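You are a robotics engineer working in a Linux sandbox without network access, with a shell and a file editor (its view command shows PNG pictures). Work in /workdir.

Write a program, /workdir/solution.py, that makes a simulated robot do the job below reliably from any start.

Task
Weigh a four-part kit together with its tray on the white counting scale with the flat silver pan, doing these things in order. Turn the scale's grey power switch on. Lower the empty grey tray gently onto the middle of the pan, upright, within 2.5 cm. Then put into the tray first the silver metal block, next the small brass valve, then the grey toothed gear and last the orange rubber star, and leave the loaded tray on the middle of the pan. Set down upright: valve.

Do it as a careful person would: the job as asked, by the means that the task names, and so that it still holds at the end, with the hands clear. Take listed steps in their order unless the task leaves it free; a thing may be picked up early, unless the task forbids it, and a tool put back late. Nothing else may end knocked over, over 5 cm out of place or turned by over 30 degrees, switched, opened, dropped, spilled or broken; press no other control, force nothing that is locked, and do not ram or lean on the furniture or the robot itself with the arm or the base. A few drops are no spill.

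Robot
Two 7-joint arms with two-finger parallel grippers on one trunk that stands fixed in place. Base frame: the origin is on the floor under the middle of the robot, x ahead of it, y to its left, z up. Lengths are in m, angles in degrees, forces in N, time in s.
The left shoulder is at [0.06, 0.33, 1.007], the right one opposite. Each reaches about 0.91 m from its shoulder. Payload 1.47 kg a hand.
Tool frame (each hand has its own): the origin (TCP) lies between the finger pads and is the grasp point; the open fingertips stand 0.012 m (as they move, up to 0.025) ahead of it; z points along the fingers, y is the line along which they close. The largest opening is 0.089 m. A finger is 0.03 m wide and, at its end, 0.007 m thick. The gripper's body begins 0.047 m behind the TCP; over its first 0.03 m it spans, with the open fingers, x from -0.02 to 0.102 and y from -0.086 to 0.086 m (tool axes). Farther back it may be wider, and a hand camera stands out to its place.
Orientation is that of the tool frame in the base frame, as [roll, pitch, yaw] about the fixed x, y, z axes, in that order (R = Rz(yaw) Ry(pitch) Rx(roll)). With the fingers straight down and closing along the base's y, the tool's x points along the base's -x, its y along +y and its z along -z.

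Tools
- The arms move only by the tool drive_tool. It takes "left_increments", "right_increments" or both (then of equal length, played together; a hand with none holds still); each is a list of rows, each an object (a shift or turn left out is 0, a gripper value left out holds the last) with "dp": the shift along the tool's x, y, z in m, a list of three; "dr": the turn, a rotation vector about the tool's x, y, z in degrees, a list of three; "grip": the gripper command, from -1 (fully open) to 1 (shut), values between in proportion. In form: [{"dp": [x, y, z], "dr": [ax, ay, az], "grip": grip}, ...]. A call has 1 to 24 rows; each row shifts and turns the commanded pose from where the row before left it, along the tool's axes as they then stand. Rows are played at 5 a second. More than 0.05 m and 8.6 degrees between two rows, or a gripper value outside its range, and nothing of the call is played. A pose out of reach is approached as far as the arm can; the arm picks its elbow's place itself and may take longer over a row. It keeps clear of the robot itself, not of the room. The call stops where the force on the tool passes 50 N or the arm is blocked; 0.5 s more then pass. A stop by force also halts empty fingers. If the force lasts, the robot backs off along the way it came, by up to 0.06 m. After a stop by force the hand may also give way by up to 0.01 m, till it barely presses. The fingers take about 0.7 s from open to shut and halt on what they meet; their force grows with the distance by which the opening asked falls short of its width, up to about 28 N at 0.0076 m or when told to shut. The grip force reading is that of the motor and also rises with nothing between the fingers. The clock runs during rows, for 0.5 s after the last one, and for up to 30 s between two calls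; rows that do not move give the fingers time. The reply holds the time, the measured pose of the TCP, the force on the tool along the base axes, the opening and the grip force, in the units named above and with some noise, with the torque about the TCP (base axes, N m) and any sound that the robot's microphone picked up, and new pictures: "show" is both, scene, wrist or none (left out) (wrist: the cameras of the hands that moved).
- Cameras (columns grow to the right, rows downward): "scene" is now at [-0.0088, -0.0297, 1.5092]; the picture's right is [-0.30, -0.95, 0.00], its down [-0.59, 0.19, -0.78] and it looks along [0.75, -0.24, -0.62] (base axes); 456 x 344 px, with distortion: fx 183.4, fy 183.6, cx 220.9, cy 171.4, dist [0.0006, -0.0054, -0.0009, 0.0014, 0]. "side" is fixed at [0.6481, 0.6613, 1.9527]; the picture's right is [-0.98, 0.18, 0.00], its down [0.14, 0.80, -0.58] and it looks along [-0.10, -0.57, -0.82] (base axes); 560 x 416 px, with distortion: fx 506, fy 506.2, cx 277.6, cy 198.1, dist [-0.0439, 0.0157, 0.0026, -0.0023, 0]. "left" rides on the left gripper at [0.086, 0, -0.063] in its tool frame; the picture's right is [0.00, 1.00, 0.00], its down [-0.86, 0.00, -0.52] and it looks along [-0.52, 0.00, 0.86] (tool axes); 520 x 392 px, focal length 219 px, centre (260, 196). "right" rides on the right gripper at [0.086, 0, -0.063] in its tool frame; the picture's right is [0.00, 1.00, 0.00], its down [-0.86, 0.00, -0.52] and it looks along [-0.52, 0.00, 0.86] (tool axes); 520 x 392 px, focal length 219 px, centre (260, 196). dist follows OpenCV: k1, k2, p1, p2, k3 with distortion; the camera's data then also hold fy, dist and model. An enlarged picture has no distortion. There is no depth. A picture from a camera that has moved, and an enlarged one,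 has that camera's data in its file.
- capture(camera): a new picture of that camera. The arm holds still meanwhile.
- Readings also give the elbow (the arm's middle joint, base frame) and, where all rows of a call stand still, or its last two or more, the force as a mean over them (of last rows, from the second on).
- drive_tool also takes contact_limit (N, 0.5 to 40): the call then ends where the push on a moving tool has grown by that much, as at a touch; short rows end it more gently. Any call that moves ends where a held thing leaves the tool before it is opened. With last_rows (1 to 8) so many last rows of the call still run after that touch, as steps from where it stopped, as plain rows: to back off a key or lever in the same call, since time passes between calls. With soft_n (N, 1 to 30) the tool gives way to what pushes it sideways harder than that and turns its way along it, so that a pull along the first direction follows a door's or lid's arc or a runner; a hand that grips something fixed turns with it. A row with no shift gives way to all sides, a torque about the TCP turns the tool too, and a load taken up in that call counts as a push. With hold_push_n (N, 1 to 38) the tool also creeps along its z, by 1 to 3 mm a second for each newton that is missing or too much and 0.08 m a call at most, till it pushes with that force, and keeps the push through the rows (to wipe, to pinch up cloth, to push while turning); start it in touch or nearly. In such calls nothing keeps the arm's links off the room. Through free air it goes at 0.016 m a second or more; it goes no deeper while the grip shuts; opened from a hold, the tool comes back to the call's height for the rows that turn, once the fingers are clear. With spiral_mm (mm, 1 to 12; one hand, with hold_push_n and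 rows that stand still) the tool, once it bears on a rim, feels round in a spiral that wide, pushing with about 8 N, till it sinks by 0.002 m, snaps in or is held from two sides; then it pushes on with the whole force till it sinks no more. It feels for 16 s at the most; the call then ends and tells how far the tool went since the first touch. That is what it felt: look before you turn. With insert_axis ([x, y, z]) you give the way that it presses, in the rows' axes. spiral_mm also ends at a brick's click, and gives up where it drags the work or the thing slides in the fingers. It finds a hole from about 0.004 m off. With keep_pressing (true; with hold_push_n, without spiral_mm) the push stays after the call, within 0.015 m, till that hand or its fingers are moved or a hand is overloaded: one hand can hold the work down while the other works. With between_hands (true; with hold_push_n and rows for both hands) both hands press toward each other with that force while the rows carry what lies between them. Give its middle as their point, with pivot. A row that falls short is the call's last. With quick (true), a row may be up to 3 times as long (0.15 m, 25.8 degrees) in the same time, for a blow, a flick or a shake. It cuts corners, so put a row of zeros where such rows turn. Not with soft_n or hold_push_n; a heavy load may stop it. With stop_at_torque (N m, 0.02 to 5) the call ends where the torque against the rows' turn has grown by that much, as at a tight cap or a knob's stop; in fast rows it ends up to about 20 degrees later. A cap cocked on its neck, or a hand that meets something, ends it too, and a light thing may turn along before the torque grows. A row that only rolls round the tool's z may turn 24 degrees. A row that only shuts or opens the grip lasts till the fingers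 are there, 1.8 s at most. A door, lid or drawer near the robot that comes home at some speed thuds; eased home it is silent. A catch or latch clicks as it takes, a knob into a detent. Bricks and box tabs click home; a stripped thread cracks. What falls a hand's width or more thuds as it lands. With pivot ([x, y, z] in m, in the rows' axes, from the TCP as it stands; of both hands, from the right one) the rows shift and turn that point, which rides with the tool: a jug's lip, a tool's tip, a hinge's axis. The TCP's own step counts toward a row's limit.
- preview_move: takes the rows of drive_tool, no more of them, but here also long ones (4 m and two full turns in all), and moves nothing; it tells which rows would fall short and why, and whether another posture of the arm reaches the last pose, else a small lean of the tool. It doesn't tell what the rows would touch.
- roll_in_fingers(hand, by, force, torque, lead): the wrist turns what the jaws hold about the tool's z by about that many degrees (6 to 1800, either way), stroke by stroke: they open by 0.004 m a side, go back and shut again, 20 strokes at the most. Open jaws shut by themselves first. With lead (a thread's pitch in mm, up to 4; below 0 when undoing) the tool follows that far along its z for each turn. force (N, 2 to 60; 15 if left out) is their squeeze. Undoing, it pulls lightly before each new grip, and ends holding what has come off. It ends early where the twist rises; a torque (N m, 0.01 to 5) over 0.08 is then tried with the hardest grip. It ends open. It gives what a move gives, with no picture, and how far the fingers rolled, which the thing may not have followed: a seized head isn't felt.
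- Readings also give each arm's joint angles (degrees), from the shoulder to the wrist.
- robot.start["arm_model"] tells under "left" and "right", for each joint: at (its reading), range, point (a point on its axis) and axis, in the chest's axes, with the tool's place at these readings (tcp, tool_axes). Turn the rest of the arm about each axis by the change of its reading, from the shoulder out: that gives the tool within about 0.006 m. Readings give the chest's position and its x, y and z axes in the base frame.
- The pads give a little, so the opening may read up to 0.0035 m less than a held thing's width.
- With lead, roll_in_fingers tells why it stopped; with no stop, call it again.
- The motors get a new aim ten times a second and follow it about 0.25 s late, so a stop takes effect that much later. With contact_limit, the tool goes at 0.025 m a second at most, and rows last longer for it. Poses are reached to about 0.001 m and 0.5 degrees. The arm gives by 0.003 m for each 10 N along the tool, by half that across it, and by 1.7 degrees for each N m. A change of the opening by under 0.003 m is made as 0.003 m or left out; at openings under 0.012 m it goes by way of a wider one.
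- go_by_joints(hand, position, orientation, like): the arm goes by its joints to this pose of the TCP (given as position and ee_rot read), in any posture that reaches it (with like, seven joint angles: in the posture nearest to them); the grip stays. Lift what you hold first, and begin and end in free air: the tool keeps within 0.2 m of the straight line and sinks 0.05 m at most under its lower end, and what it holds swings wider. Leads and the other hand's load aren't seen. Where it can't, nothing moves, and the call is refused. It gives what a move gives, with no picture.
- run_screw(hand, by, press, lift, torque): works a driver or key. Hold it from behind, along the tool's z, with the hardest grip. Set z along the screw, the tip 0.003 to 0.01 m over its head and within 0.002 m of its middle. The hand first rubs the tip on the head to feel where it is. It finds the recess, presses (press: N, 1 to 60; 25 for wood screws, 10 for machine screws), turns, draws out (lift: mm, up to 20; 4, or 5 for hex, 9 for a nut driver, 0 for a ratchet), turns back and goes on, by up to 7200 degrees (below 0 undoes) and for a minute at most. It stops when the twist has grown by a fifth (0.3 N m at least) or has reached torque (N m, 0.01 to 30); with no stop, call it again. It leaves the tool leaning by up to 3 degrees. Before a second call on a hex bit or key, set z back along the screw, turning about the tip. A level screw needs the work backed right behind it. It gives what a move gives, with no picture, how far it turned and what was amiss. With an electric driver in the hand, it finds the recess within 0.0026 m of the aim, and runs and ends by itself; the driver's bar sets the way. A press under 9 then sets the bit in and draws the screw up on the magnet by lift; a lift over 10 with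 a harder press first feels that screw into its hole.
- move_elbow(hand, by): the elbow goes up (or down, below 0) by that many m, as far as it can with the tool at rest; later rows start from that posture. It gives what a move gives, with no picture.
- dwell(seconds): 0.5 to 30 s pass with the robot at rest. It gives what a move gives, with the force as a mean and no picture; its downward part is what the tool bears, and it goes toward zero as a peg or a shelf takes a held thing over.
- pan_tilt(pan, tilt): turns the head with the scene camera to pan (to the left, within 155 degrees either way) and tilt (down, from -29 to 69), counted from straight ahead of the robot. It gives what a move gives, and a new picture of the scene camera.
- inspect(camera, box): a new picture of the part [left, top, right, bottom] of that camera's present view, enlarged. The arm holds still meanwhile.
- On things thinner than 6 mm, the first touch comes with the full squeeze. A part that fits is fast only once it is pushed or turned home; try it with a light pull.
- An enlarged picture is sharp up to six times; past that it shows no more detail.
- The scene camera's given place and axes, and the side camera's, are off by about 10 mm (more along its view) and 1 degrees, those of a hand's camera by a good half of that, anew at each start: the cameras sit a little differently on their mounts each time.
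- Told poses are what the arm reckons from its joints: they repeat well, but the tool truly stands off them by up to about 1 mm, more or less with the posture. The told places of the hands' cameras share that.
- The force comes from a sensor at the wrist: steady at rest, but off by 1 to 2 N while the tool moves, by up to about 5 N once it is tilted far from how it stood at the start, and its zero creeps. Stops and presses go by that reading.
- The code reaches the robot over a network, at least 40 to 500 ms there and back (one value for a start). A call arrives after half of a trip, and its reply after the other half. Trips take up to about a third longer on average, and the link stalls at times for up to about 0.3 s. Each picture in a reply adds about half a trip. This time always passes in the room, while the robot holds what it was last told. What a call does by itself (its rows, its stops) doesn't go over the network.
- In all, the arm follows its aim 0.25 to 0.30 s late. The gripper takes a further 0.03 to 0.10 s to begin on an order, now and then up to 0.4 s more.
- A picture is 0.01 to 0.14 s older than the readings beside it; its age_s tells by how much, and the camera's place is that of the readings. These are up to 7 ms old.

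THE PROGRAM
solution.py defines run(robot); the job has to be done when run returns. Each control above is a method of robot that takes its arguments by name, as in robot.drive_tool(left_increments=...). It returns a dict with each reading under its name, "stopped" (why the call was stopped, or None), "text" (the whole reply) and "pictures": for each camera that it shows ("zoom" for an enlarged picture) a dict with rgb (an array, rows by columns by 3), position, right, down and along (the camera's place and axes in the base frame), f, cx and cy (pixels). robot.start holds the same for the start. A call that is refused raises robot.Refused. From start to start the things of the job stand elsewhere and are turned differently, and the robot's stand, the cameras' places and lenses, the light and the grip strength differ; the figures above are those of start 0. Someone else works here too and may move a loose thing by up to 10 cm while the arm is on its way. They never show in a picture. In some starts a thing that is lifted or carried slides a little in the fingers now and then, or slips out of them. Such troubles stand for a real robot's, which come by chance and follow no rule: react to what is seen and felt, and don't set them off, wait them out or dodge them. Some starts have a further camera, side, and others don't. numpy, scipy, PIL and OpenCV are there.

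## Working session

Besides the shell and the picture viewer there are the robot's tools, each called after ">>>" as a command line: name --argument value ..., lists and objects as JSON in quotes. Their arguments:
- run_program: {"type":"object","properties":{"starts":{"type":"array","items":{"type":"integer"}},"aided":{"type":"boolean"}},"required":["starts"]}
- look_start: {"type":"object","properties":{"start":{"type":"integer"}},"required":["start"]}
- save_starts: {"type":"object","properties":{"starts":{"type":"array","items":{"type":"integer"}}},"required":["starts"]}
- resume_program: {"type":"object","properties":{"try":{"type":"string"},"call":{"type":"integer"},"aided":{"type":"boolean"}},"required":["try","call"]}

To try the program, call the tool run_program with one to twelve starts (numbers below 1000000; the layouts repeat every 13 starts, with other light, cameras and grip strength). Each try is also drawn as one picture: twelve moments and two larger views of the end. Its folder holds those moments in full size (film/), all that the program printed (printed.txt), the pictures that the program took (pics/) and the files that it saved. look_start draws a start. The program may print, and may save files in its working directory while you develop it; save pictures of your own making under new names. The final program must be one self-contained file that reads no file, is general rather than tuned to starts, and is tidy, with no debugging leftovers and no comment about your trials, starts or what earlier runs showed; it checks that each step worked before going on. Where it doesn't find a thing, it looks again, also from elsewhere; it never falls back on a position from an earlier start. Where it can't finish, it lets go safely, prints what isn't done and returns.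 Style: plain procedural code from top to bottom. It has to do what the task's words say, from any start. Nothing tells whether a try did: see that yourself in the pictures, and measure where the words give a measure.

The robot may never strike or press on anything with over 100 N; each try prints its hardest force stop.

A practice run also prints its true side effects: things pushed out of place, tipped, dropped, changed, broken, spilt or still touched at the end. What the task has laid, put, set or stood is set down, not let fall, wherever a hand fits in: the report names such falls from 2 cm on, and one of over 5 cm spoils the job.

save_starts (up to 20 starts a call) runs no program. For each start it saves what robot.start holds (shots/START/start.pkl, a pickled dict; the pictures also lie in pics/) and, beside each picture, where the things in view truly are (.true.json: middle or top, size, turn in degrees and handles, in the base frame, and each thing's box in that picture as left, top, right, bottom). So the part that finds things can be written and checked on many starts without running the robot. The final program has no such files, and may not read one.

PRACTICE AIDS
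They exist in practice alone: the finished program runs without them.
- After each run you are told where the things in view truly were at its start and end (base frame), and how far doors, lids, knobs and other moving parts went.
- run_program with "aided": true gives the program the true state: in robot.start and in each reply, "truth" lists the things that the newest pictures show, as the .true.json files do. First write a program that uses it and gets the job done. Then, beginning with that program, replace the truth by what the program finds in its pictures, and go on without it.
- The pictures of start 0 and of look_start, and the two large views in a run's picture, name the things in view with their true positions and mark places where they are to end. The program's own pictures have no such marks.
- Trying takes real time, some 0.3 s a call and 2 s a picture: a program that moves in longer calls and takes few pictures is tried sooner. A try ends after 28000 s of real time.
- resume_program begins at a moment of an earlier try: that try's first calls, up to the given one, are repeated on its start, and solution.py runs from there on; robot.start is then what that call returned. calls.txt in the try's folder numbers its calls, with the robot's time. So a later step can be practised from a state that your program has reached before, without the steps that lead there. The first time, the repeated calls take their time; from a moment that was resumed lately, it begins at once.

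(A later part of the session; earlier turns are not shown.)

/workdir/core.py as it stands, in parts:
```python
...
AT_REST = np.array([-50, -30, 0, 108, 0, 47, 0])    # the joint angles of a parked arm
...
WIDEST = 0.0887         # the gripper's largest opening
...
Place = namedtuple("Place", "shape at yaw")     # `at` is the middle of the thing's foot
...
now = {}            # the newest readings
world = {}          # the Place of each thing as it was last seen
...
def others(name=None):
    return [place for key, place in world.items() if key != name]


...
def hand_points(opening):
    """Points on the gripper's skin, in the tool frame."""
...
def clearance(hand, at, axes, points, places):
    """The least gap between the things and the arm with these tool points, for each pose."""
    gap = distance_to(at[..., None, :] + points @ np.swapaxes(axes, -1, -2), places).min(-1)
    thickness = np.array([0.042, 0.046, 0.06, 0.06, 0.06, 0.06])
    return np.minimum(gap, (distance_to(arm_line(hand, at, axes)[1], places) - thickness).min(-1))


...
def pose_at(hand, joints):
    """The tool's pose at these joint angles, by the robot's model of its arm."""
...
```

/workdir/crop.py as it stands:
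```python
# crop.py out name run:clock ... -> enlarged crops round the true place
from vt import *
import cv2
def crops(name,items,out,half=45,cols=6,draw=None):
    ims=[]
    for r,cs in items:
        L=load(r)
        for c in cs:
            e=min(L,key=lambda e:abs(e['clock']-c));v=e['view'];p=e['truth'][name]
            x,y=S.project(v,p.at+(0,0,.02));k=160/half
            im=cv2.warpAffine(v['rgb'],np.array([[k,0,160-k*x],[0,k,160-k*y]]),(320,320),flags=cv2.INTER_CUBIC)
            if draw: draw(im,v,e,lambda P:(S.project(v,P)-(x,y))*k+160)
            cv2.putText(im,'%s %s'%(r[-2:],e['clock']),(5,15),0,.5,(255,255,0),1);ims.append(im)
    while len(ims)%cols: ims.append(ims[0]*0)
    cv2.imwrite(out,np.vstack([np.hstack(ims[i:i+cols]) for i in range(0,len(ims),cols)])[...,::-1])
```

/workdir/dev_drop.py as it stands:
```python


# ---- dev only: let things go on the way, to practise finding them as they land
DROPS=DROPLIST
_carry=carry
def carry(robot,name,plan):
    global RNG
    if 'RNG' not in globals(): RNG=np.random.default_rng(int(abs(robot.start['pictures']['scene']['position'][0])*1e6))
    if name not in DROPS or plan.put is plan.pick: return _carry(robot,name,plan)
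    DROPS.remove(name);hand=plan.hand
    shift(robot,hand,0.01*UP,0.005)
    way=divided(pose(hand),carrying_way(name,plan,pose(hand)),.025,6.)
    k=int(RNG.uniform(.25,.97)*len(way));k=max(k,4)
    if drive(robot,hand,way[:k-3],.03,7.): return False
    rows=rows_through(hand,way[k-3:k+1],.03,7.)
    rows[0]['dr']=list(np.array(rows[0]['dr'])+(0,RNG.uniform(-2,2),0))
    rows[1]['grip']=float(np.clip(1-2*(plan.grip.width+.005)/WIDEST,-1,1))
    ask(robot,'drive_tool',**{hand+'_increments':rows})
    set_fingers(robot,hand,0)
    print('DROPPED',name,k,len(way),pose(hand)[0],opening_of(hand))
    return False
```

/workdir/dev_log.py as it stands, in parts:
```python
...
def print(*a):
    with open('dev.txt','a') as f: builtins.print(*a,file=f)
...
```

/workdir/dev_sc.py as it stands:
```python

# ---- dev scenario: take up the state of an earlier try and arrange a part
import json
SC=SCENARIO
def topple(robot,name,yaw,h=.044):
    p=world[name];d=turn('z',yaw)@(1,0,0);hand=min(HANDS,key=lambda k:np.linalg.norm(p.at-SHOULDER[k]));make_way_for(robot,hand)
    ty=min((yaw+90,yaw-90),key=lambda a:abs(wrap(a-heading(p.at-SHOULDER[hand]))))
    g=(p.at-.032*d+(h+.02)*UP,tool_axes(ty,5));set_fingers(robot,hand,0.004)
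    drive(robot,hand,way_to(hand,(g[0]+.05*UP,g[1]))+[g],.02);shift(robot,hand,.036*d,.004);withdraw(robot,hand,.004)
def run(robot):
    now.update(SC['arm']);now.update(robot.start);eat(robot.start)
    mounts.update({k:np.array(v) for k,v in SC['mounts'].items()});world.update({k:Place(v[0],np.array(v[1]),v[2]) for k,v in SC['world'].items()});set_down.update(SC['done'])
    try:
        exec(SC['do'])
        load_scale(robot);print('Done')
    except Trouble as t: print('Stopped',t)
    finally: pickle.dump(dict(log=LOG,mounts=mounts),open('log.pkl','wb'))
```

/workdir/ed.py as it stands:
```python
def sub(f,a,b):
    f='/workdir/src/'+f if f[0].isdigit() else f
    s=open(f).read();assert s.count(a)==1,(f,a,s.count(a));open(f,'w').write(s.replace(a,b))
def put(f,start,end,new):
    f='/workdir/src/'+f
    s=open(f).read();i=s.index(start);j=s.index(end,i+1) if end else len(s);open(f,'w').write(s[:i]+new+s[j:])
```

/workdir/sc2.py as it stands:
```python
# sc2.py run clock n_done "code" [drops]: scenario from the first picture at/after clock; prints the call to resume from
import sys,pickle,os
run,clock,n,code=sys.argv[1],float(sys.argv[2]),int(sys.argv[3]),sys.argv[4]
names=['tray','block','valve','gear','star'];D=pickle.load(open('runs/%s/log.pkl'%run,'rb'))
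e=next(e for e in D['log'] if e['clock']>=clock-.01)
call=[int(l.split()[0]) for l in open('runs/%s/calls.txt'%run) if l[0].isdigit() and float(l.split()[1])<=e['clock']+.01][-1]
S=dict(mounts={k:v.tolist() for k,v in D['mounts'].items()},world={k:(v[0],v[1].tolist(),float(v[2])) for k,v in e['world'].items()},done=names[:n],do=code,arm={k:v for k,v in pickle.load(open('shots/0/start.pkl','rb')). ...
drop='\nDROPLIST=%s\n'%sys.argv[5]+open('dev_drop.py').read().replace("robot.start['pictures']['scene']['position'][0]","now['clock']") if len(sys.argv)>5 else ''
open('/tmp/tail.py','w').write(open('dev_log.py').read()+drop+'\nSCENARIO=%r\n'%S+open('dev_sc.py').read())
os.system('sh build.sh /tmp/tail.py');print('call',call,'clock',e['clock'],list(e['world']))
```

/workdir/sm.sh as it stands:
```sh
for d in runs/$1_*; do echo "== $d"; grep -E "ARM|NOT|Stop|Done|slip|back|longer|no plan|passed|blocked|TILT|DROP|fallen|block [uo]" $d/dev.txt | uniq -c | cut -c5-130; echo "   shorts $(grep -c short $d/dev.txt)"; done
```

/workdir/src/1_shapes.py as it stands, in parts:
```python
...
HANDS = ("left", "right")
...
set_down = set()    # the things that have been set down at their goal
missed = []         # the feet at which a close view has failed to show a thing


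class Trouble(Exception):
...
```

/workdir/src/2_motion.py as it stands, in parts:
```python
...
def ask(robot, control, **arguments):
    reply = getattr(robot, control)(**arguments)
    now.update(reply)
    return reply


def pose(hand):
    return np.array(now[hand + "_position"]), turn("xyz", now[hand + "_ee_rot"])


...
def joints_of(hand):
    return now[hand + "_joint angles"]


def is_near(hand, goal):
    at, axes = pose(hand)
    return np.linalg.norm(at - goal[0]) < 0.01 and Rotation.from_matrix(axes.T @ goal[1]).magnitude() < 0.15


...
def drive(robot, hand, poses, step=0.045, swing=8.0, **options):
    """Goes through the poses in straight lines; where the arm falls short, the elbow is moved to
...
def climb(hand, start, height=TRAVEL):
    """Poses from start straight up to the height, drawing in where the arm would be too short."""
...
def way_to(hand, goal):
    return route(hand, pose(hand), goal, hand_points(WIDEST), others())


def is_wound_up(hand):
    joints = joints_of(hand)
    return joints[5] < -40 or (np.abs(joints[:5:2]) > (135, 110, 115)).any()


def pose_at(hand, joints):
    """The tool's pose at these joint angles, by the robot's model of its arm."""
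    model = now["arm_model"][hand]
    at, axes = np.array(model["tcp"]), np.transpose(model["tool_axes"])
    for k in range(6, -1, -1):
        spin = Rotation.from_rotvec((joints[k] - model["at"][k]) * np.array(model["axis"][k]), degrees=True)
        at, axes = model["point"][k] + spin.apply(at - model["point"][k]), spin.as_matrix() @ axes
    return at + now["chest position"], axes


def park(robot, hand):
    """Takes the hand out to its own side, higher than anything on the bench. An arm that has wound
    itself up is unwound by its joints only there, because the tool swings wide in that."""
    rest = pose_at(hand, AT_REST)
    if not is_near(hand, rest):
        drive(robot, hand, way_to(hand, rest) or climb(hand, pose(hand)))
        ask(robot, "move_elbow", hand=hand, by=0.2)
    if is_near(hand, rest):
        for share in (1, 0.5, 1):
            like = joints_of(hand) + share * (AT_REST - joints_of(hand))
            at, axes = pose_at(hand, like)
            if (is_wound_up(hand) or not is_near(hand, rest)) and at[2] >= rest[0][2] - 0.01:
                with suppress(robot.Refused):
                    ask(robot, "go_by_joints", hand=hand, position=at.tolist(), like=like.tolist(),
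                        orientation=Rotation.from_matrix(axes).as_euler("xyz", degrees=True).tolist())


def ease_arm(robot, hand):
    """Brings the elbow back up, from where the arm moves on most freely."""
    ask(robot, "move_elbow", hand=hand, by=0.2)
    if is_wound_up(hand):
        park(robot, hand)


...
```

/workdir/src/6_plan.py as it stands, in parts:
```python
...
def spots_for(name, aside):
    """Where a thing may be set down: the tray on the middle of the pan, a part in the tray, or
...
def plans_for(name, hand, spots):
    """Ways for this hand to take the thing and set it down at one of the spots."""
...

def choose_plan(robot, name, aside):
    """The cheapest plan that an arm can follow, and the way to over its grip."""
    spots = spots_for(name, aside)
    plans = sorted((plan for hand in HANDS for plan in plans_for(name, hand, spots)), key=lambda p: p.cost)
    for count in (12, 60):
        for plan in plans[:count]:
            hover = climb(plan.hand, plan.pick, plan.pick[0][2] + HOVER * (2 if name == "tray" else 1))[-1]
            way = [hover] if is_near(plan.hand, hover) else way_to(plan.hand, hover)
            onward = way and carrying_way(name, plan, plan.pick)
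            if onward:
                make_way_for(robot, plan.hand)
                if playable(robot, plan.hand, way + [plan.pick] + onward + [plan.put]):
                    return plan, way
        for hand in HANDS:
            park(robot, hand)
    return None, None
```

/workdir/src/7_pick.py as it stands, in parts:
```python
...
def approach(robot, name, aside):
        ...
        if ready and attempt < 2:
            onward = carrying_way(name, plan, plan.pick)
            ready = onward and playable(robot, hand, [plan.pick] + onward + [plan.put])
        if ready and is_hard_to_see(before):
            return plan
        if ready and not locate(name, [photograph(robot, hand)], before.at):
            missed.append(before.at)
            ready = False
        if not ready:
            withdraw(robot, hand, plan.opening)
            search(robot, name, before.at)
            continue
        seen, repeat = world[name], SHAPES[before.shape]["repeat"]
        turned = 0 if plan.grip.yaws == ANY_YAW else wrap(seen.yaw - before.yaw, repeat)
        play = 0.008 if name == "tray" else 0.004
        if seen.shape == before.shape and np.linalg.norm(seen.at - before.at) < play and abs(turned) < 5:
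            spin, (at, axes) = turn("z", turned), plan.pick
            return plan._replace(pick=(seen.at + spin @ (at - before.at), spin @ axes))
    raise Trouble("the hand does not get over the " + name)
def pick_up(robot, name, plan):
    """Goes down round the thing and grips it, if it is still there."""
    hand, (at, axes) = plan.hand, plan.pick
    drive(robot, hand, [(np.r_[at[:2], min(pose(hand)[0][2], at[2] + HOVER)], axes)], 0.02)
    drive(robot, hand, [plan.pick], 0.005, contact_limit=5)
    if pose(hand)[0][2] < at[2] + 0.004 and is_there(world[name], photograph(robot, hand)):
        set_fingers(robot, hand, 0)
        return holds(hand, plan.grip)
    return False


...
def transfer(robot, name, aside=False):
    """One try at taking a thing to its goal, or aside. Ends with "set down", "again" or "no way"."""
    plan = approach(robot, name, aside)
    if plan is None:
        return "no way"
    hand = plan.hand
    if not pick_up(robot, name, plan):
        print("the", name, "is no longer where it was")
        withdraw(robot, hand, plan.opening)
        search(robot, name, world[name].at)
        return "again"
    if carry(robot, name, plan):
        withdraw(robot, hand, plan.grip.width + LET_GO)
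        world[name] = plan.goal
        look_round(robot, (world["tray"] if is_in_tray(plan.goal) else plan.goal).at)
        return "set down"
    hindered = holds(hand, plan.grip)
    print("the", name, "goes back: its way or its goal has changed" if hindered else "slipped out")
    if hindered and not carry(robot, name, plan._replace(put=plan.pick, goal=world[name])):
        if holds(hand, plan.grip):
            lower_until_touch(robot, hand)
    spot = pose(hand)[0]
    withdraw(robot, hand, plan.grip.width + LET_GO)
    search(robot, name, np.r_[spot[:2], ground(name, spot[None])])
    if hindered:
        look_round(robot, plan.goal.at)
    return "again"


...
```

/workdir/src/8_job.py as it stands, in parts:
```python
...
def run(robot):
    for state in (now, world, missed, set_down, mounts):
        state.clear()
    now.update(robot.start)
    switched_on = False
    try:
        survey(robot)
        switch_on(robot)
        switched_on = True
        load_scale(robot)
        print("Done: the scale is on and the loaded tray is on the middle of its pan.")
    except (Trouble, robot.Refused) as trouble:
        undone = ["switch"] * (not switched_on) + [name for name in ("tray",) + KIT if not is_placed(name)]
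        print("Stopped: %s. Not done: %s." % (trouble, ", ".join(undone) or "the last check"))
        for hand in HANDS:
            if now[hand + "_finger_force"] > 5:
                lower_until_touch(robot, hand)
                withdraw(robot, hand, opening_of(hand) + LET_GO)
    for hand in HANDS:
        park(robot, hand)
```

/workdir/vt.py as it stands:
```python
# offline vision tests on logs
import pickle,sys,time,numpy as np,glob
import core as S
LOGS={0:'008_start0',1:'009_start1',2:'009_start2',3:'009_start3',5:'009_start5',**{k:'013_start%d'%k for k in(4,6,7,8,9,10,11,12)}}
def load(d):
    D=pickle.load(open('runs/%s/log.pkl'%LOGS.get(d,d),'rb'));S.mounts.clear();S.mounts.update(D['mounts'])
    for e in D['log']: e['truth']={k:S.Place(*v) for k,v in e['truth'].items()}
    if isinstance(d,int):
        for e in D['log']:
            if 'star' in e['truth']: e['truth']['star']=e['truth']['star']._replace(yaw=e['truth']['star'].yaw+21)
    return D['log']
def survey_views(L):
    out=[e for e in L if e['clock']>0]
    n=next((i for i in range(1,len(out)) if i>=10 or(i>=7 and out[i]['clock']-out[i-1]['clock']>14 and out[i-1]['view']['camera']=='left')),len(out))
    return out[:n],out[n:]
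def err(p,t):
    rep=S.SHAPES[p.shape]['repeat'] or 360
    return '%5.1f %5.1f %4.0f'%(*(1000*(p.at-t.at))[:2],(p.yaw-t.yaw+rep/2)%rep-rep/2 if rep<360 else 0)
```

```bash
cd /workdir; awk '$1>212 && $1<252' runs/027_start111/joints.txt | grep " r " | cut -c1-125; echo; awk '$1>225 && $1<290' runs/027_start103/joints.txt | grep " l " | cut -c1-125; echo;  grep -v -E "mounts|ARM" runs/027_start100/dev.txt | cut -c1-120 | sed -n '/block/,$p' | grep -E "block|grip" | sed -n 2,32p
```

```text
215.4 r d [ 0.311 -0.366  1.156] [177  -9  87] [ 30 -48 -24 121 -10 100 -76] [-0.09 -0.44  1.24] 0.0276 0.0 [0.1, -0.2, -0.1]
220.4 r d [ 0.278 -0.144  0.851] [-156   21 -171] [ 59 -19   2 160 -39  54 -96] [ 0.04 -0.37  1.3 ] 0.0276 0.1 [0.0, -0.4, -0
222.0 r d [ 0.278 -0.141  0.849] [-133   16 -163] [ 61   1   7 145 -39  74 -97] [ 0.08 -0.28  1.3 ] 0.0276 0.2 [0.0, -0.3, -0
224.2 r d [ 0.303 -0.142  0.849] [-133   16 -164] [ 59   2   6 143 -41  73 -98] [ 0.09 -0.27  1.3 ] 0.0276 0.0 [-0.2, -0.2, -
225.4 r d [ 0.303 -0.142  0.848] [-133   16 -164] [ 59   2   6 143 -41  73 -98] [ 0.09 -0.27  1.3 ] 0.012 28.1 [0.5, 2.6, 0.0
230.2 r d [ 0.302 -0.152  0.849] [143  18 167] [  65  -41  -76  174 -114    3  -73] [ 0.03 -0.52  1.23] 0.0115 27.9 [1.2, 5.3
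233.3 r d [ 0.301 -0.153  0.847] [129  15 163] [  73  -56 -105  172 -133    3  -74] [ 0.03 -0.58  1.16] 0.0115 27.9 [-0.1, -1
234.5 r d [ 0.301 -0.153  0.847] [129  15 162] [  72  -57 -105  172 -133    3  -74] [ 0.03 -0.59  1.16] 0.0276 0.1 [-0.1, -0.
237.5 r d [ 0.278 -0.148  0.852] [-180   23 -180] [ -29  -39   64  151 -139  -34    3] [-0.06 -0.21  1.25] 0.0276 0.1 [0.1, -
238.5 r d [ 0.278 -0.148  0.852] [-180   23 -180] [ -29  -39   64  151 -139  -34    3] [-0.06 -0.21  1.25] 0.0276 0.0 [-0.1, 
240.3 r d [ 0.278 -0.147  0.897] [-180   23 -180] [ -27  -44   57  147 -142  -43    4] [-0.08 -0.21  1.24] 0.0276 0.0 [0.0, -
241.9 r d [ 0.278 -0.147  1.02 ] [-180   23 -180] [ -28  -47   46  132 -150  -63    5] [-0.09 -0.21  1.23] 0.0276 0.1 [-0.1, 
243.3 r d [ 0.278 -0.147  1.02 ] [-180   23 -180] [ -28  -47   46  132 -150  -63    5] [-0.09 -0.21  1.23] 0.0883 0.0 [0.2, -
244.6 r m [ 0.278 -0.147  1.019] [-180   23 -180] [   0  -30   38  129 -175  -57   35] [-0.05 -0.3   1.28] 0.0883 0.1 [-0.2, 
249.0 r d [ 0.315 -0.399  1.175] [179 -14  72] [  27  -14  -42   93 -175  -95   94] [ 0.05 -0.38  1.3 ] 0.0883 0.0 [0.1, 0.0,
249.9 r m [ 0.315 -0.399  1.175] [179 -14  72] [  27  -14  -41   93 -175  -95   94] [ 0.05 -0.38  1.3 ] 0.0883 0.0 [0.1, 0.0,
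250.9 r d [ 0.317 -0.407  1.178] [179 -15  69] [  31  -14  -46   92 -175  -95   97] [ 0.05 -0.38  1.3 ] 0.0883 0.1 [-0.1, -0.
251.8 r m [ 0.317 -0.407  1.178] [179 -15  69] [  31  -14  -46   92 -175  -95   97] [ 0.05 -0.38  1.3 ] 0.0883 0.1 [0.0, -0.1

228.5 l d [0.357 0.686 1.352] [180 -55  50] [-18 -33 -20 107 -24  50  16] [-0.06  0.31  1.28] 0.089 0.0 [0.9, -0.2, -0.7]
233.6 l d [0.54  0.207 1.037] [-179  -40  -71] [ 82 -33 -70 126   6  44 -66] [0.09 0.48 1.26] 0.089 0.0 [0.2, 0.2, -0.5]
235.6 l d [0.549 0.182 0.908] [180 -40 -77] [107 -36 -98 130   5  32 -78] [0.16 0.48 1.24] 0.089 0.0 [0.4, 0.2, -0.5]
237.1 l m [0.548 0.182 0.908] [180 -40 -77] [ 124  -14 -117  128   42   41 -104] [0.15 0.38 1.29] 0.089 0.0 [0.3, 0.2, -0.2]
239.1 l d [0.55  0.183 0.907] [180 -40 -77] [ 124  -14 -117  128   41   40 -102] [0.15 0.38 1.29] 0.089 0.0 [0.3, 0.2, -0.4]
243.2 l d [0.55  0.182 0.833] [180 -40 -77] [ 133  -26 -124  130   38   28 -106] [0.2  0.42 1.26] 0.089 0.0 [0.3, 0.2, -0.4]
245.0 l d [0.55  0.183 0.833] [180 -40 -77] [ 132  -27 -124  130   37   28 -107] [0.2  0.42 1.26] 0.0701 28.2 [0.1, 0.1, -0.5
246.7 l d [0.55  0.183 0.843] [180 -40 -77] [ 131  -25 -123  129   38   30 -106] [0.19 0.41 1.26] 0.0701 27.7 [0.5, 0.4, -4.7
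251.8 l d [ 0.673 -0.015  1.033] [-180  -40  -20] [ 175  -26 -138   95  -47   32   42] [0.23 0.31 1.25] 0.0701 28.0 [1.0, 0.4
253.4 l d [ 0.705 -0.064  1.037] [180 -40  -4] [ 176  -66  -90   70 -102   79   64] [0.33 0.3  1.13] 0.0701 27.7 [0.7, 0.7, -
254.4 l m [ 0.704 -0.064  1.036] [180 -40  -4] [ 175  -66  -90   70 -102   79   64] [0.33 0.3  1.13] 0.0701 27.8 [1.0, 0.7, -
255.5 l d [ 0.705 -0.064  1.037] [180 -40  -5] [ 175  -66  -90   71 -102   79   64] [0.33 0.3  1.13] 0.0701 27.9 [1.1, 0.3, -
256.6 l m [ 0.705 -0.064  1.037] [180 -40  -5] [ 175  -70  -84   71 -109   83   63] [0.34 0.3  1.11] 0.0701 28.3 [1.0, 0.6, -
257.7 l d [ 0.703 -0.064  1.036] [180 -40  -5] [ 175  -70  -84   71 -108   83   63] [0.34 0.3  1.11] 0.0701 27.8 [1.0, 0.6, -
258.7 l m [ 0.704 -0.064  1.036] [180 -40  -5] [ 175  -70  -84   71 -108   83   63] [0.34 0.3  1.11] 0.0701 28.6 [0.9, 0.6, -
259.8 l d [ 0.705 -0.064  1.037] [180 -40  -5] [ 175  -69  -86   71 -107   82   63] [0.33 0.3  1.12] 0.0701 27.9 [1.1, 0.5, -
261.5 l d [ 0.705 -0.062  1.045] [180 -40  -5] [ 175  -65  -90   70 -102   79   63] [0.33 0.3  1.13] 0.0701 28.2 [0.9, 0.4, -
266.4 l d [0.548 0.181 0.969] [180 -40 -77] [112 -97 -70 121 -70  74 -24] [0.21 0.58 0.99] 0.0 22.1 [0.9, 0.4, -0.4]
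268.1 l d [0.548 0.181 0.969] [180 -40 -77] [112 -97 -70 121 -70  74 -24] [0.21 0.58 0.99] 0.08 0.0 [0.4, 0.4, -0.8]
270.0 l d [0.548 0.182 1.014] [180 -40 -77] [114 -94 -65 118 -66  77 -23] [0.22 0.58 1.01] 0.08 0.1 [0.5, 0.4, -0.5]
271.3 l d [0.548 0.181 1.02 ] [180 -40 -77] [114 -93 -65 117 -65  77 -23] [0.22 0.58 1.01] 0.08 0.1 [0.3, 0.1, -0.7]
272.6 l d [0.548 0.181 1.02 ] [180 -40 -77] [114 -93 -65 117 -65  77 -23] [0.22 0.58 1.01] 0.089 0.1 [0.4, 0.3, -0.6]
274.3 l m [0.549 0.182 1.02 ] [180 -40 -77] [ 99 -48 -79 122 -17  48 -53] [0.14 0.53 1.21] 0.089 0.1 [0.1, 0.4, -0.6]
275.4 l d [0.548 0.182 1.02 ] [-180  -40  -77] [ 99 -48 -79 122 -17  48 -53] [0.14 0.53 1.21] 0.089 0.1 [0.3, 0.1, -0.6]
278.8 l d [0.492 0.198 1.001] [180 -20 -17] [ 60 -24 -40 136 -23  45  17] [0.05 0.42 1.29] 0.089 0.2 [0.6, 0.7, -0.4]
280.2 l m [0.492 0.198 1.001] [180 -20 -17] [ 50 -21 -31 136 -17  43  12] [0.04 0.4  1.3 ] 0.089 0.1 [0.5, 0.9, -0.3]
285.2 l d [0.495 0.203 1.028] [180   0 103] [ 35  -5 -18 112  -2  73 121] [0.09 0.33 1.3 ] 0.089 0.0 [0.1, 0.3, 0.2]
286.4 l m [0.495 0.203 1.028] [180   0 103] [ 35  -5 -18 112  -2  73 121] [0.09 0.33 1.3 ] 0.089 0.1 [0.0, 0.3, 0.2]

   grip True 0.004 25.2 put z 0.9596
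225.7 block right cost 7.6 open 0.089 lean 24 twist 15 -18 [ 0.039 -0.034  0.13 ] 5.0s
   see 237.9 block 1 1.08 0.74 0.72 0.62 0.35 0.32 0.31 0.00  0,-1,0/0 2s
237.9 block right cost 7.4 open 0.089 lean 32 twist 21 -18 [ 0.039 -0.034  0.13 ] 6.8s
   see 246.0 block 1 1.94  -1,-1,0/0 0s
   grip False 0.0887 0.2 put z 0.9626
the block is no longer where it was
   see 290.7 block 3 1.56  0,1,0/0 5s
305.1 block right cost 7.6 open 0.089 lean 32 twist 20 -18 [ 0.039 -0.034  0.13 ] 43.5s
   see 315.2 block 1 2.00  -1,-1,0/0 0s
   grip False 0.0887 0.0 put z 0.9626
the block is no longer where it was
   see 360.5 block 3 1.49  0,1,0/0 5s
375.5 block right cost 7.5 open 0.089 lean 32 twist 20 -18 [ 0.039 -0.034  0.13 ] 39.5s
   see 385.6 block 1 2.02  -1,-1,0/0 0s
   grip False 0.0887 0.1 put z 0.9626
the block is no longer where it was
   see 439.6 block 3 1.56  0,1,0/0 5s
454.3 block right cost 7.5 open 0.089 lean 32 twist 20 -18 [ 0.039 -0.034  0.13 ] 47.4s
   see 464.4 block 1 1.97  -2,-1,0/0 0s
   grip False 0.0887 0.1 put z 0.9626
the block is no longer where it was
   see 509.0 block 3 1.50  0,1,0/0 4s
523.1 block right cost 7.5 open 0.089 lean 32 twist 20 -18 [ 0.039 -0.034  0.13 ] 43.7s
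   see 533.5 block 1 2.03  -1,-0,0/0 0s
   near 539.4 block 0.69 of 0.49 1mm
   grip True 0.0701 27.0 put z 0.9626
   see 584.6 block 3 1.79  1,-1,0/-0 1s
   grip True 0.0319 26.8 put z 0.9745
   see 648.8 block 3 1.88  1,0,0/-0 1s
   grip True 0.0589 27.5 put z 0.9578
```

```bash
cd /workdir; grep -E "stop" runs/027_start100/dev.txt | cut -c1-130; awk '$1>237 && $1<260' runs/027_start100/joints.txt | cut -c1-145;  awk '$1>530 && $1<545' runs/027_start100/joints.txt | cut -c1-145; python3 - <<'E'
from crop import *
L=load('027_start100');e=[e for e in L if e['clock']>245][0];print({k:(v[1].round(3),round(v[2])) for k,v in e['world'].items()})
E
```

```text
   stop 145.1 r  the torque grew by the amount ['heard: click'] [0.4526, -0.0038, 0.8477] [-0.6, -2.2, -0.8] 0.0121
   stop 197.8 r  the force on the tool changed  [0.631, -0.1982, 0.9596] [-0.1, -0.1, -1.2] 0.004
   stop 556.7 r  the force on the tool changed  [0.6684, -0.1338, 0.9631] [-0.1, -1.3, -2.6] 0.0701
   stop 621.0 r  the force on the tool changed  [0.673, -0.0537, 0.9737] [-0.2, -1.7, -2.0] 0.0319
   stop 686.5 l  the force on the tool changed  [0.6082, -0.0713, 0.9584] [-1.0, 0.1, -1.6] 0.0589
   stop 764.9 l  the force on the tool changed  [0.5954, -0.1468, 0.9608] [-0.7, 0.6, 0.8] 0.0387
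237.9 r m [0.575 0.254 0.907] [-180  -24   63] [ 37  54  19  57 -11  48 -12] [ 0.26 -0.16  1.14] 0.0887 0.1 [0.1, -1.2, -0.1]
241.8 r d [0.575 0.254 0.907] [-180  -24   63] [ 37  54  19  57 -11  48 -12] [ 0.26 -0.16  1.14] 0.0887 0.1 [0.1, -1.2, -0.1]
245.1 r d [0.643 0.212 0.907] [-180  -32   63] [ 28  54  22  61  -6  38 -23] [ 0.29 -0.19  1.14] 0.0887 0.1 [-0.1, -1.3, -0.2]
246.0 r m [0.643 0.212 0.908] [-180  -32   63] [ 28  54  22  61  -6  38 -23] [ 0.29 -0.19  1.14] 0.0887 0.1 [0.0, -1.3, -0.3]
247.9 r d [0.641 0.212 0.908] [180 -32  63] [ 28  53  22  63  -6  36 -22] [ 0.28 -0.19  1.14] 0.0887 0.1 [0.4, -1.6, -0.4]
252.2 r d [0.643 0.214 0.839] [180 -32  63] [ 28  59  21  64  -7  29 -23] [ 0.29 -0.18  1.12] 0.0887 0.2 [0.5, -1.3, -0.5]
253.3 r d [0.643 0.214 0.839] [180 -32  63] [ 28  59  21  64  -7  29 -23] [ 0.29 -0.18  1.12] 0.0887 0.0 [0.3, -1.4, -0.7]
255.2 r d [0.641 0.212 0.877] [180 -32  63] [ 28  56  22  63  -7  34 -22] [ 0.29 -0.19  1.13] 0.0887 0.0 [0.2, -1.5, -0.7]
257.0 r d [0.642 0.212 1.02 ] [180 -32  63] [ 30  51  22  47  -6  54 -21] [ 0.27 -0.18  1.15] 0.0887 0.0 [0.2, -1.3, -0.2]
258.1 r d [0.641 0.212 1.02 ] [180 -32  63] [ 30  51  22  47  -6  54 -21] [ 0.27 -0.18  1.15] 0.0887 0.0 [0.2, -1.3, -0.2]
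259.1 r m [0.641 0.212 1.02 ] [180 -32  63] [ 30  51  22  47  -6  54 -21] [ 0.27 -0.18  1.15] 0.0887 0.1 [0.3, -1.3, -0.2]
532.3 r d [0.642 0.213 0.907] [180 -32  63] [ 29  54  21  61  -5  38 -22] [ 0.28 -0.18  1.14] 0.0887 0.0 [-0.1, -1.4, -0.7]
533.5 r m [0.642 0.213 0.908] [180 -32  63] [ 38  52   5  61  13  38 -31] [ 0.27 -0.16  1.15] 0.0887 0.0 [-0.1, -1.6, -1.2]
535.4 r d [0.64  0.212 0.907] [180 -32  64] [ 38  52   5  62  13  38 -32] [ 0.26 -0.17  1.15] 0.0887 0.0 [-0.3, -1.4, -1.0]
539.4 r d [0.641 0.212 0.833] [180 -32  63] [ 38  57   6  65  14  29 -34] [ 0.27 -0.16  1.12] 0.0887 0.1 [-0.1, -1.6, -0.9]
541.1 r d [0.641 0.212 0.833] [180 -32  63] [ 37  57   6  64  14  29 -34] [ 0.28 -0.16  1.12] 0.0701 27.0 [-0.5, -1.9, -0.5]
542.8 r d [0.641 0.212 0.842] [-180  -32   63] [ 37  56   6  64  14  31 -33] [ 0.27 -0.16  1.13] 0.0701 27.3 [0.0, -1.1, -4.7]
{'scale': (array([ 0.631, -0.1  ,  0.8  ]), 0), 'tester': (array([0.672, 0.561, 0.8  ]), 0), 'tray': (array([ 0.634, -0.102,  0.926]), 90), 'silencer': (array([0.763, 0.186, 0.8  ]), 0), 'block': (array([0.643, 0.213, 0.8  ]), 333), 'valve': (array([0.412, 0.335, 0.8  ]), -7), 'gear': (array([0.614, 0.127, 0.8  ]), 7), 'star': (array([0.665, 0.287, 0.8  ]), 48)}
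```

```bash
cd /workdir; cat > t15.py <<'E'
from vt import *
from core import *
st=pickle.load(open('shots/7/start.pkl','rb'));now.update(st)
print(st['arm_model']['right']['range'])
L=load('027_start111');world.update({k:Place(*v) for k,v in L[-1]['world'].items()})
def show(hand,J,order):
    J=np.array(J,float);ws=[J]
    for mask in order: ws.append(np.where(mask,AT_REST,ws[-1]))
    P=[pose_at(hand,a+t*(b-a)) for a,b in zip(ws,ws[1:]) for t in np.linspace(0,1,7)]
    at,axes=map(np.array,zip(*P));g=clearance(hand,at,axes,hand_points(WIDEST),others())
    print(hand,J.astype(int),'gap %.2f'%g.min(),' '.join('(%.2f %.2f %.2f)'%tuple(a) for a in at[::1 if len(order)==1 else 2]))
ALL=[np.ones(7,bool)];WR=[np.arange(7)>3]+ALL;SH=[np.arange(7)<4]+ALL
for hand,J in(('right',[32,-14,-47,92,-175,-95,97]),('right',[0,-30,38,129,-175,-57,35]),('left',[0,-30,38,129,-175,-57,35]),('left',[175,-66,-90,70,-102,79,64]),('left',[50,-20,-30,120,126,-79,-100])):
    for o in(ALL,WR,SH): show(hand,J,o)
E
python3 t15.py; grep -h " r " runs/017_start7/joints.txt | awk '$1>195 && $1<235' | cut -c1-110 | head -16
```

```text
[[-175.0, 175.0], [-116.0, 118.0], [-175.0, 175.0], [-3.0, 181.0], [-175.0, 175.0], [-95.0, 178.0], [-175.0, 175.0]]
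right [  32  -14  -47   92 -175  -95   97] gap 0.24 (0.32 -0.40 1.18) (0.42 -0.35 1.24) (0.50 -0.37 1.38) (0.50 -0.48 1.50) (0.45 -0.62 1.53) (0.39 -0.70 1.46) (0.36 -0.69 1.35)
right [  32  -14  -47   92 -175  -95   97] gap 0.24 (0.32 -0.40 1.18) (0.54 -0.30 1.37) (0.61 -0.49 1.50) (0.60 -0.52 1.32) (0.56 -0.57 1.33) (0.47 -0.64 1.35) (0.39 -0.67 1.36)
right [  32  -14  -47   92 -175  -95   97] gap 0.24 (0.32 -0.40 1.18) (0.27 -0.44 1.18) (0.22 -0.45 1.19) (0.19 -0.45 1.18) (0.34 -0.44 1.23) (0.45 -0.53 1.48) (0.35 -0.70 1.46)
right [   0  -30   38  129 -175  -57   35] gap 0.11 (0.28 -0.15 1.02) (0.37 -0.06 1.08) (0.49 -0.09 1.22) (0.56 -0.25 1.35) (0.54 -0.46 1.42) (0.45 -0.62 1.40) (0.36 -0.69 1.35)
right [   0  -30   38  129 -175  -57   35] gap 0.11 (0.28 -0.15 1.02) (0.33 0.08 1.11) (0.45 0.04 1.21) (0.43 -0.05 1.10) (0.49 -0.14 1.15) (0.53 -0.36 1.24) (0.45 -0.59 1.32)
right [   0  -30   38  129 -175  -57   35] gap 0.11 (0.28 -0.15 1.02) (0.36 -0.26 1.08) (0.38 -0.42 1.15) (0.29 -0.58 1.21) (0.41 -0.55 1.29) (0.42 -0.61 1.49) (0.34 -0.71 1.44)
left [   0  -30   38  129 -175  -57   35] gap 0.09 (0.28 0.15 1.02) (0.37 0.07 1.08) (0.49 0.09 1.22) (0.56 0.25 1.35) (0.54 0.46 1.42) (0.45 0.62 1.40) (0.36 0.69 1.35)
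left [   0  -30   38  129 -175  -57   35] gap -0.04 (0.28 0.15 1.02) (0.33 -0.08 1.11) (0.45 -0.04 1.21) (0.43 0.05 1.10) (0.49 0.14 1.15) (0.53 0.36 1.24) (0.45 0.59 1.32)
left [   0  -30   38  129 -175  -57   35] gap 0.03 (0.28 0.15 1.02) (0.36 0.26 1.08) (0.38 0.42 1.15) (0.29 0.58 1.21) (0.41 0.55 1.29) (0.42 0.61 1.49) (0.34 0.71 1.44)
left [ 175  -66  -90   70 -102   79   64] gap 0.03 (0.71 -0.06 1.03) (0.75 0.22 1.17) (0.66 0.45 1.31) (0.52 0.56 1.41) (0.42 0.58 1.45) (0.39 0.60 1.43) (0.36 0.69 1.35)
left [ 175  -66  -90   70 -102   79   64] gap 0.02 (0.71 -0.06 1.03) (0.61 -0.15 1.03) (0.53 -0.21 1.09) (0.51 -0.24 1.19) (0.64 0.06 1.33) (0.50 0.44 1.50) (0.41 0.57 1.45)
left [ 175  -66  -90   70 -102   79   64] gap 0.02 (0.71 -0.06 1.03) (0.65 0.58 1.33) (0.26 0.74 1.52) (0.10 0.72 1.51) (0.13 0.74 1.45) (0.22 0.74 1.36) (0.32 0.71 1.34)
left [  50  -20  -30  120  126  -79 -100] gap -0.01 (0.38 0.45 1.12) (0.46 0.54 1.21) (0.49 0.60 1.33) (0.49 0.61 1.42) (0.48 0.61 1.45) (0.45 0.63 1.42) (0.36 0.69 1.35)
left [  50  -20  -30  120  126  -79 -100] gap -0.06 (0.38 0.45 1.12) (0.59 0.40 1.25) (0.62 0.20 1.28) (0.54 0.16 1.13) (0.56 0.27 1.17) (0.53 0.47 1.25) (0.43 0.63 1.32)
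left [  50  -20  -30  120  126  -79 -100] gap 0.02 (0.38 0.45 1.12) (0.30 0.57 1.17) (0.18 0.64 1.23) (0.04 0.63 1.28) (0.07 0.71 1.38) (0.23 0.73 1.54) (0.38 0.68 1.45)
```

```bash
cd /workdir; python3 - <<'E'
from ed import *
put('2_motion.py','def is_wound_up','def pose_at','''def is_flipped(hand):
    return joints_of(hand)[5] < -25


def is_wound_up(hand):
    return is_flipped(hand) or (np.abs(joints_of(hand)[:5:2]) > (135, 110, 115)).any()


''')
put('2_motion.py','def park','def ease_arm','''def take_posture(robot, hand, joints):
    at, axes = pose_at(hand, joints)
    with suppress(robot.Refused):
        ask(robot, "go_by_joints", hand=hand, position=at.tolist(), like=joints.tolist(),
            orientation=Rotation.from_matrix(axes).as_euler("xyz", degrees=True).tolist())


def unwind(robot, hand):
    """Takes the arm to rest by its joints, in short steps, if the tool stays high and clear in that."""
    postures = np.linspace(joints_of(hand), AT_REST, 9)
    at, axes = map(np.array, zip(*[pose_at(hand, joints) for joints in postures]))
    stays_high = (at[:, 2] > np.linspace(at[0, 2], at[-1, 2], 9) - 0.03).all()
    if stays_high and clearance(hand, at[1:], axes[1:], hand_points(WIDEST), others()).min() > 0.06:
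        for joints in postures[1:]:
            take_posture(robot, hand, joints)


def park(robot, hand):
    """Takes the hand out to its own side, higher than anything on the bench, with the arm unwound."""
    rest = pose_at(hand, AT_REST)
    if is_flipped(hand):
        unwind(robot, hand)
    if not is_near(hand, rest):
        drive(robot, hand, way_to(hand, rest) or climb(hand, pose(hand)))
        ask(robot, "move_elbow", hand=hand, by=0.2)
    if is_wound_up(hand) and is_near(hand, rest):
        take_posture(robot, hand, AT_REST)
    if is_wound_up(hand) or not is_near(hand, rest):
        unwind(robot, hand)


''')
sub('1_shapes.py','''missed = []         # the feet at which a close view has failed to show a thing
''','''missed = []         # the feet at which a close view has failed to show a thing
failed = []         # the plans that could not be carried out
''')
sub('6_plan.py','''def choose_plan(robot, name, aside):
    """The cheapest plan that an arm can follow, and the way to over its grip."""
    spots = spots_for(name, aside)
    plans = sorted((plan for hand in HANDS for plan in plans_for(name, hand, spots)), key=lambda p: p.cost)
''','''def rating(plan):
    """A plan's cost, raised for each time that its hand has failed at that place, most of all in
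    the same stance."""
    alike = [old for old in failed
             if old.hand == plan.hand and np.linalg.norm(old.pick[0] - plan.pick[0]) < 0.03]
    return plan.cost + sum(2 + 4 * (np.linalg.norm(old.pick[1] - plan.pick[1]) < 0.1) for old in alike)


def choose_plan(robot, name, aside):
    """The cheapest plan that an arm can follow, and the way to over its grip."""
    spots = spots_for(name, aside)
    plans = sorted((plan for hand in HANDS for plan in plans_for(name, hand, spots)), key=rating)
''')
sub('7_pick.py','''        if not ready:
            withdraw''','''        if not ready:
            failed.append(plan)
            withdraw''')
sub('7_pick.py','''    if pose(hand)[0][2] < at[2] + 0.004 and is_there''','''    slack = min(0.008, 0.42 * (plan.grip.high - plan.grip.low))
    if pose(hand)[0][2] < at[2] + slack and is_there''')
sub('7_pick.py','''        print("the", name, "is no longer where it was")
''','''        print("the", name, "could not be gripped where it was")
        failed.append(plan)
''')
sub('7_pick.py','''    if hindered:
        look_round''','''    if hindered:
        failed.append(plan)
        look_round''')
sub('8_job.py','(now, world, missed, set_down, mounts)','(now, world, set_down, missed, failed, mounts)')
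E
sed -i 's/|longer|/|longer|gripped|/' sm.sh
grep -h -E "^[0-9]" runs/027_*/joints.txt | python3 -c "
import sys,re
n=0
for l in sys.stdin:
    J=[int(x) for x in re.findall(r'\[([^\]]*)\]',l)[2].split()]
    if -45<J[5]<-10 and l.split()[2]=='m': print(l[:100])
"; python3 sc2.py 027_start111 199 0 "switch_on(robot)"; awk '$2>236 && $2<246' runs/027_start111/calls.txt | cut -c1-80
```

```text
150.0 l m [0.524 0.054 1.02 ] [180 -57   0] [ -65  -53   75  115 -122  -29  172] [0.01 0.1  1.19] 0.
1428 solution.py
call 152 clock 272.4 ['scale', 'tester', 'tray', 'silencer', 'block', 'valve', 'gear', 'star']
116 237.5 s drive_tool
117 238.5 s drive_tool
118 240.3 s drive_tool
119 241.9 s drive_tool
120 243.3 s drive_tool
121 244.6 s move_elbow
```

```bash
cd /workdir; sed -i 's/joints_of(hand)\[5\] < -25/joints_of(hand)[5] < -40/' src/2_motion.py; python3 sc2.py 027_start111 196 0 "ease_arm(robot,'right');print('lit',display_is_lit(robot))"
```

```text
1428 solution.py
call 98 clock 198.3 ['scale', 'tester', 'tray', 'silencer', 'block', 'valve', 'gear', 'star']
```

>>> resume_program --try "027_start111" --call 120 --aided true

```text
start 111: the program ran to its end; ended at 781 s after 303 calls; force stops 0; side effects: none; picture: runs/028_start111/film.png
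truly, at the start (base frame, m): counting scale power switch middle [0.326, -0.147, 0.843], turned to 0.0 degrees (shut 0.0, open 90.0); counting tray middle [0.381, -0.561, 0.82], turned -90.0 degrees; scale pan top [0.48, -0.25, 0.926], turned -90.0 degrees; valve block middle [0.55, 0.173, 0.822], turned -140.0 degrees; counting tray top [0.381, -0.561, 0.804], turned -90.0 degrees; poppet valve middle [0.31, -0.21, 0.82], turned 45.0 degrees; hardened pump gear middle [0.376, -0.057, 0.809], turned -48.0 degrees; coupling spider middle [0.371, 0.14, 0.807], turned -131.0 degrees; scale pan middle [0.48, -0.25, 0.921], slid to -0.0 (shut 0.0, open 0.005); silencer middle [0.61, 0.011, 0.827], turned 90.0 degrees; counting scale sample button middle [0.329, -0.305, 0.84], slid to -0.0 (shut 0.0, open 0.004); poppet stem middle [0.31, -0.21, 0.854], slid to -0.0 (shut 0.0, open 0.008); counting scale tare button middle [0.329, -0.245, 0.84], slid to -0.0 (shut 0.0, open 0.004); air decay tester sealing pad middle [0.52, 0.41, 1.06], slid to 0.0 (shut 0.0, open 0.08); shop rag middle [0.774, 0.076, 0.805], its own corners [[0.823, 0.022, 0.801], [0.825, 0.028, 0.802], [0.826, 0.032, 0.803], [0.813, 0.028, 0.806]], 28% lying open
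truly, at the end (base frame, m): counting scale power switch middle [0.326, -0.147, 0.843], turned to 89.8 degrees (shut 0.0, open 90.0); counting tray middle [0.479, -0.251, 0.945], turned 0.0 degrees; scale pan top [0.48, -0.25, 0.925], turned -90.0 degrees; valve block middle [0.507, -0.292, 0.952], turned 180.0 degrees; counting tray top [0.479, -0.251, 0.929], turned 0.0 degrees; poppet valve middle [0.523, -0.204, 0.949], turned -84.0 degrees; hardened pump gear middle [0.448, -0.219, 0.938], turned -148.0 degrees; coupling spider middle [0.441, -0.3, 0.936], turned -125.0 degrees; poppet stem middle [0.523, -0.204, 0.983], slid to -0.0 (shut 0.0, open 0.008); scale pan middle [0.48, -0.25, 0.92], slid to 0.0005 (shut 0.0, open 0.005); counting scale tare button middle [0.329, -0.245, 0.84], slid to -0.0 (shut 0.0, open 0.004); counting scale sample button middle [0.329, -0.305, 0.84], slid to -0.0 (shut 0.0, open 0.004); air decay tester sealing pad middle [0.52, 0.41, 1.06], slid to 0.0 (shut 0.0, open 0.08)
truly, parts that move: counting scale power switch turns from 0 (shut) to 90 (open) degrees: 0 at the start, 0 to 89.8 on the way, 89.8 at the end; scale pan slides from 0 (shut) to 5 (open) mm: -0 at the start, -0 to 0.5 on the way, 0.5 at the end; counting scale sample button slides from 0 (shut) to 4 (open) mm: -0 at the start, -0 to -0 on the way, -0 at the end; poppet stem slides from 0 (shut) to 8 (open) mm: -0 at the start, -0 to -0 on the way, -0 at the end; counting scale tare button slides from 0 (shut) to 4 (open) mm: -0 at the start, -0 to -0 on the way, -0 at the end; air decay tester sealing pad slides from 0 (shut) to 80 (open) mm: 0 at the start, 0 to 0 on the way, 0 at the end; air decay tester test button slides from 0 (shut) to 4 (open)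 mm: -0 at the start, -0 to -0 on the way, -0 at the end; air decay tester power switch turns from 0 (shut) to 90 (open) degrees: 0 at the start, 0 to 0 on the way, 0 at the end
```

```bash
cd /workdir; sh sm.sh 028 | cut -c1-110; head -14 runs/028_start111/joints.txt | cut -c1-100; grep -v -E "mounts|ARM|near" runs/027_start103/dev.txt | sed -n '/valve slipped/,/gear/p' | cut -c1-120 | head -24
```

```text
== runs/028_start111
  1    ARM 245.9 go_by_joints r [  -8  -31   34  127 -151  -44   29] [0.3382, -0.0773, 1.0544]
  1    ARM 247.1 go_by_joints r [ -14  -31   29  124 -130  -32   25] [0.4282, -0.059, 1.1428]
  1    ARM 248.2 go_by_joints r [ -18  -30   24  120 -112  -18   24] [0.5154, -0.1183, 1.2541]
  1    ARM 250.3 go_by_joints r [-24 -30  18 118 -88  -5  18] [0.5636, -0.2461, 1.3523]
  1    ARM 252.3 go_by_joints r [-31 -30  14 116 -65   8  13] [0.5556, -0.4056, 1.41]
  1    ARM 253.8 go_by_joints r [-37 -30   9 113 -44  21   9] [0.4977, -0.5498, 1.418]
  1    ARM 255.0 go_by_joints r [-43 -30   4 111 -22  34   5] [0.4224, -0.6447, 1.3905]
  1    ARM 256.2 go_by_joints r [-50 -30   0 108   0  47   0] [0.3578, -0.6847, 1.3546]
  1 the valve slipped out
  1    see 437.7 valve 3 0.72 1.55 fallen valve 0,-1,8/86 TILT 84 13s
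  1    near 476.6 fallen valve 0.33 of 1.00 3mm
  1    ARM 503.9 go_by_joints r [-10 -10  69 145  53 -32 -22] [0.4491, 0.0258, 1.0508]
  1    ARM 504.9 go_by_joints r [-15 -13  59 140  46 -21 -18] [0.5255, -0.0284, 1.092]
  1    ARM 506.1 go_by_joints r [-22 -16  51 133  44  -9 -20] [0.5863, -0.1104, 1.1383]
  1    ARM 507.1 go_by_joints r [-26 -19  39 129  31   2 -13] [0.6205, -0.2168, 1.1873]
  1    ARM 508.3 go_by_joints r [-35 -22  32 124  26  13 -12] [0.6203, -0.341, 1.2358]
  1    ARM 509.3 go_by_joints r [-38 -24  20 118  16  24  -7] [0.5766, -0.4708, 1.2827]
  1    ARM 511.1 go_by_joints r [-43 -27   9 113   6  36  -2] [0.4899, -0.5903, 1.323]
  1    ARM 512.3 go_by_joints r [-51 -30   1 108   1  47   0] [0.3584, -0.6847, 1.3548]
  1 the gear slipped out
  1 Done
   shorts 0
244.6 r m [ 0.278 -0.147  1.019] [-180   23 -180] [   0  -30   38  129 -175  -57   35] [-0.05 -0.3  
245.9 r g [ 0.338 -0.077  1.054] [150  24 158] [  -8  -31   34  127 -151  -44   29] [-0.05 -0.29  1.
247.1 r g [ 0.428 -0.059  1.143] [123  19 133] [ -14  -31   29  124 -130  -32   25] [-0.04 -0.28  1.
248.2 r g [ 0.515 -0.118  1.254] [102   7 109] [ -18  -30   24  120 -112  -18   24] [-0.03 -0.28  1.
250.3 r g [ 0.564 -0.246  1.352] [ 90 -10  87] [-24 -30  18 118 -88  -5  18] [-0.03 -0.27  1.29] 0.0
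252.3 r g [ 0.556 -0.406  1.41 ] [ 89 -30  65] [-31 -30  14 116 -65   8  13] [-0.02 -0.27  1.29] 0.0
253.8 r g [ 0.498 -0.55   1.418] [102 -49  36] [-37 -30   9 113 -44  21   9] [-0.02 -0.26  1.29] 0.0
255.0 r g [ 0.422 -0.645  1.39 ] [137 -60  -6] [-43 -30   4 111 -22  34   5] [-0.01 -0.26  1.29] 0.0
256.2 r g [ 0.358 -0.685  1.355] [-180  -55  -50] [-50 -30   0 108   0  47   0] [-0.   -0.25  1.29] 
261.2 r d [ 0.25  -0.155  0.966] [180 -40 -60] [-19 -87  66 144  30  90  71] [-0.2  -0.19  1.04] 0.0
262.8 r m [ 0.25  -0.155  0.966] [180 -40 -60] [  9 -43  53 146  -4  78 110] [-0.12 -0.31  1.24] 0.0
264.5 r d [ 0.25  -0.155  0.967] [180 -40 -60] [  8 -43  53 146  -4  78 110] [-0.12 -0.32  1.24] 0.0
268.5 r d [ 0.478 -0.562  0.984] [-180    0  -90] [-17   1 -12 113   0  66  61] [ 0.11 -0.36  1.3 ] 
269.4 r m [ 0.478 -0.562  0.984] [-180    0  -90] [-17   1 -12 113   0  66  61] [ 0.11 -0.36  1.3 ] 
the valve slipped out
   see 454.6 valve 3 0.79 1.29 fallen valve 1,0,0/-1 TILT 91 13s
454.6 valve left cost 42.4 open 0.056 lean 0 twist -96 8 [-0.1   0.31  0.  ] 35.2s
   grip True 0.0381 28.0 put z 0.8275
   stop 490.7 l  the held thing left the tool; ['heard: thud'] [0.5804, 0.2597, 0.9901] [-0.3, 0.1, -0.3] 0.0
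the valve slipped out
   see 519.5 valve 3 1.94  1,-0,0/-0 0s
529.2 valve right cost 4.9 open 0.056 lean 32 twist -2 -26 [0.044 0.049 0.13 ] 28.4s
   see 540.0 valve 1 1.88  -0,0,0/-0 0s
   grip True 0.0317 28.1 put z 0.9748
   stop 563.1 r  the force on the tool changed  [0.7191, -0.0011, 0.9752] [-0.5, -0.8, 0.3] 0.0317
   see 598.9 tray 3 1.79  -1,1,0/0 1s
   see 598.9 block 3 1.98  -1,-0,0/0 1s
   see 598.9 valve 3 1.84  -1,-0,0/-0 0s
607.2 gear left cost 4.8 open 0.083 lean 32 twist -1 31 [-0.027  0.033  0.13 ] 24.7s
```

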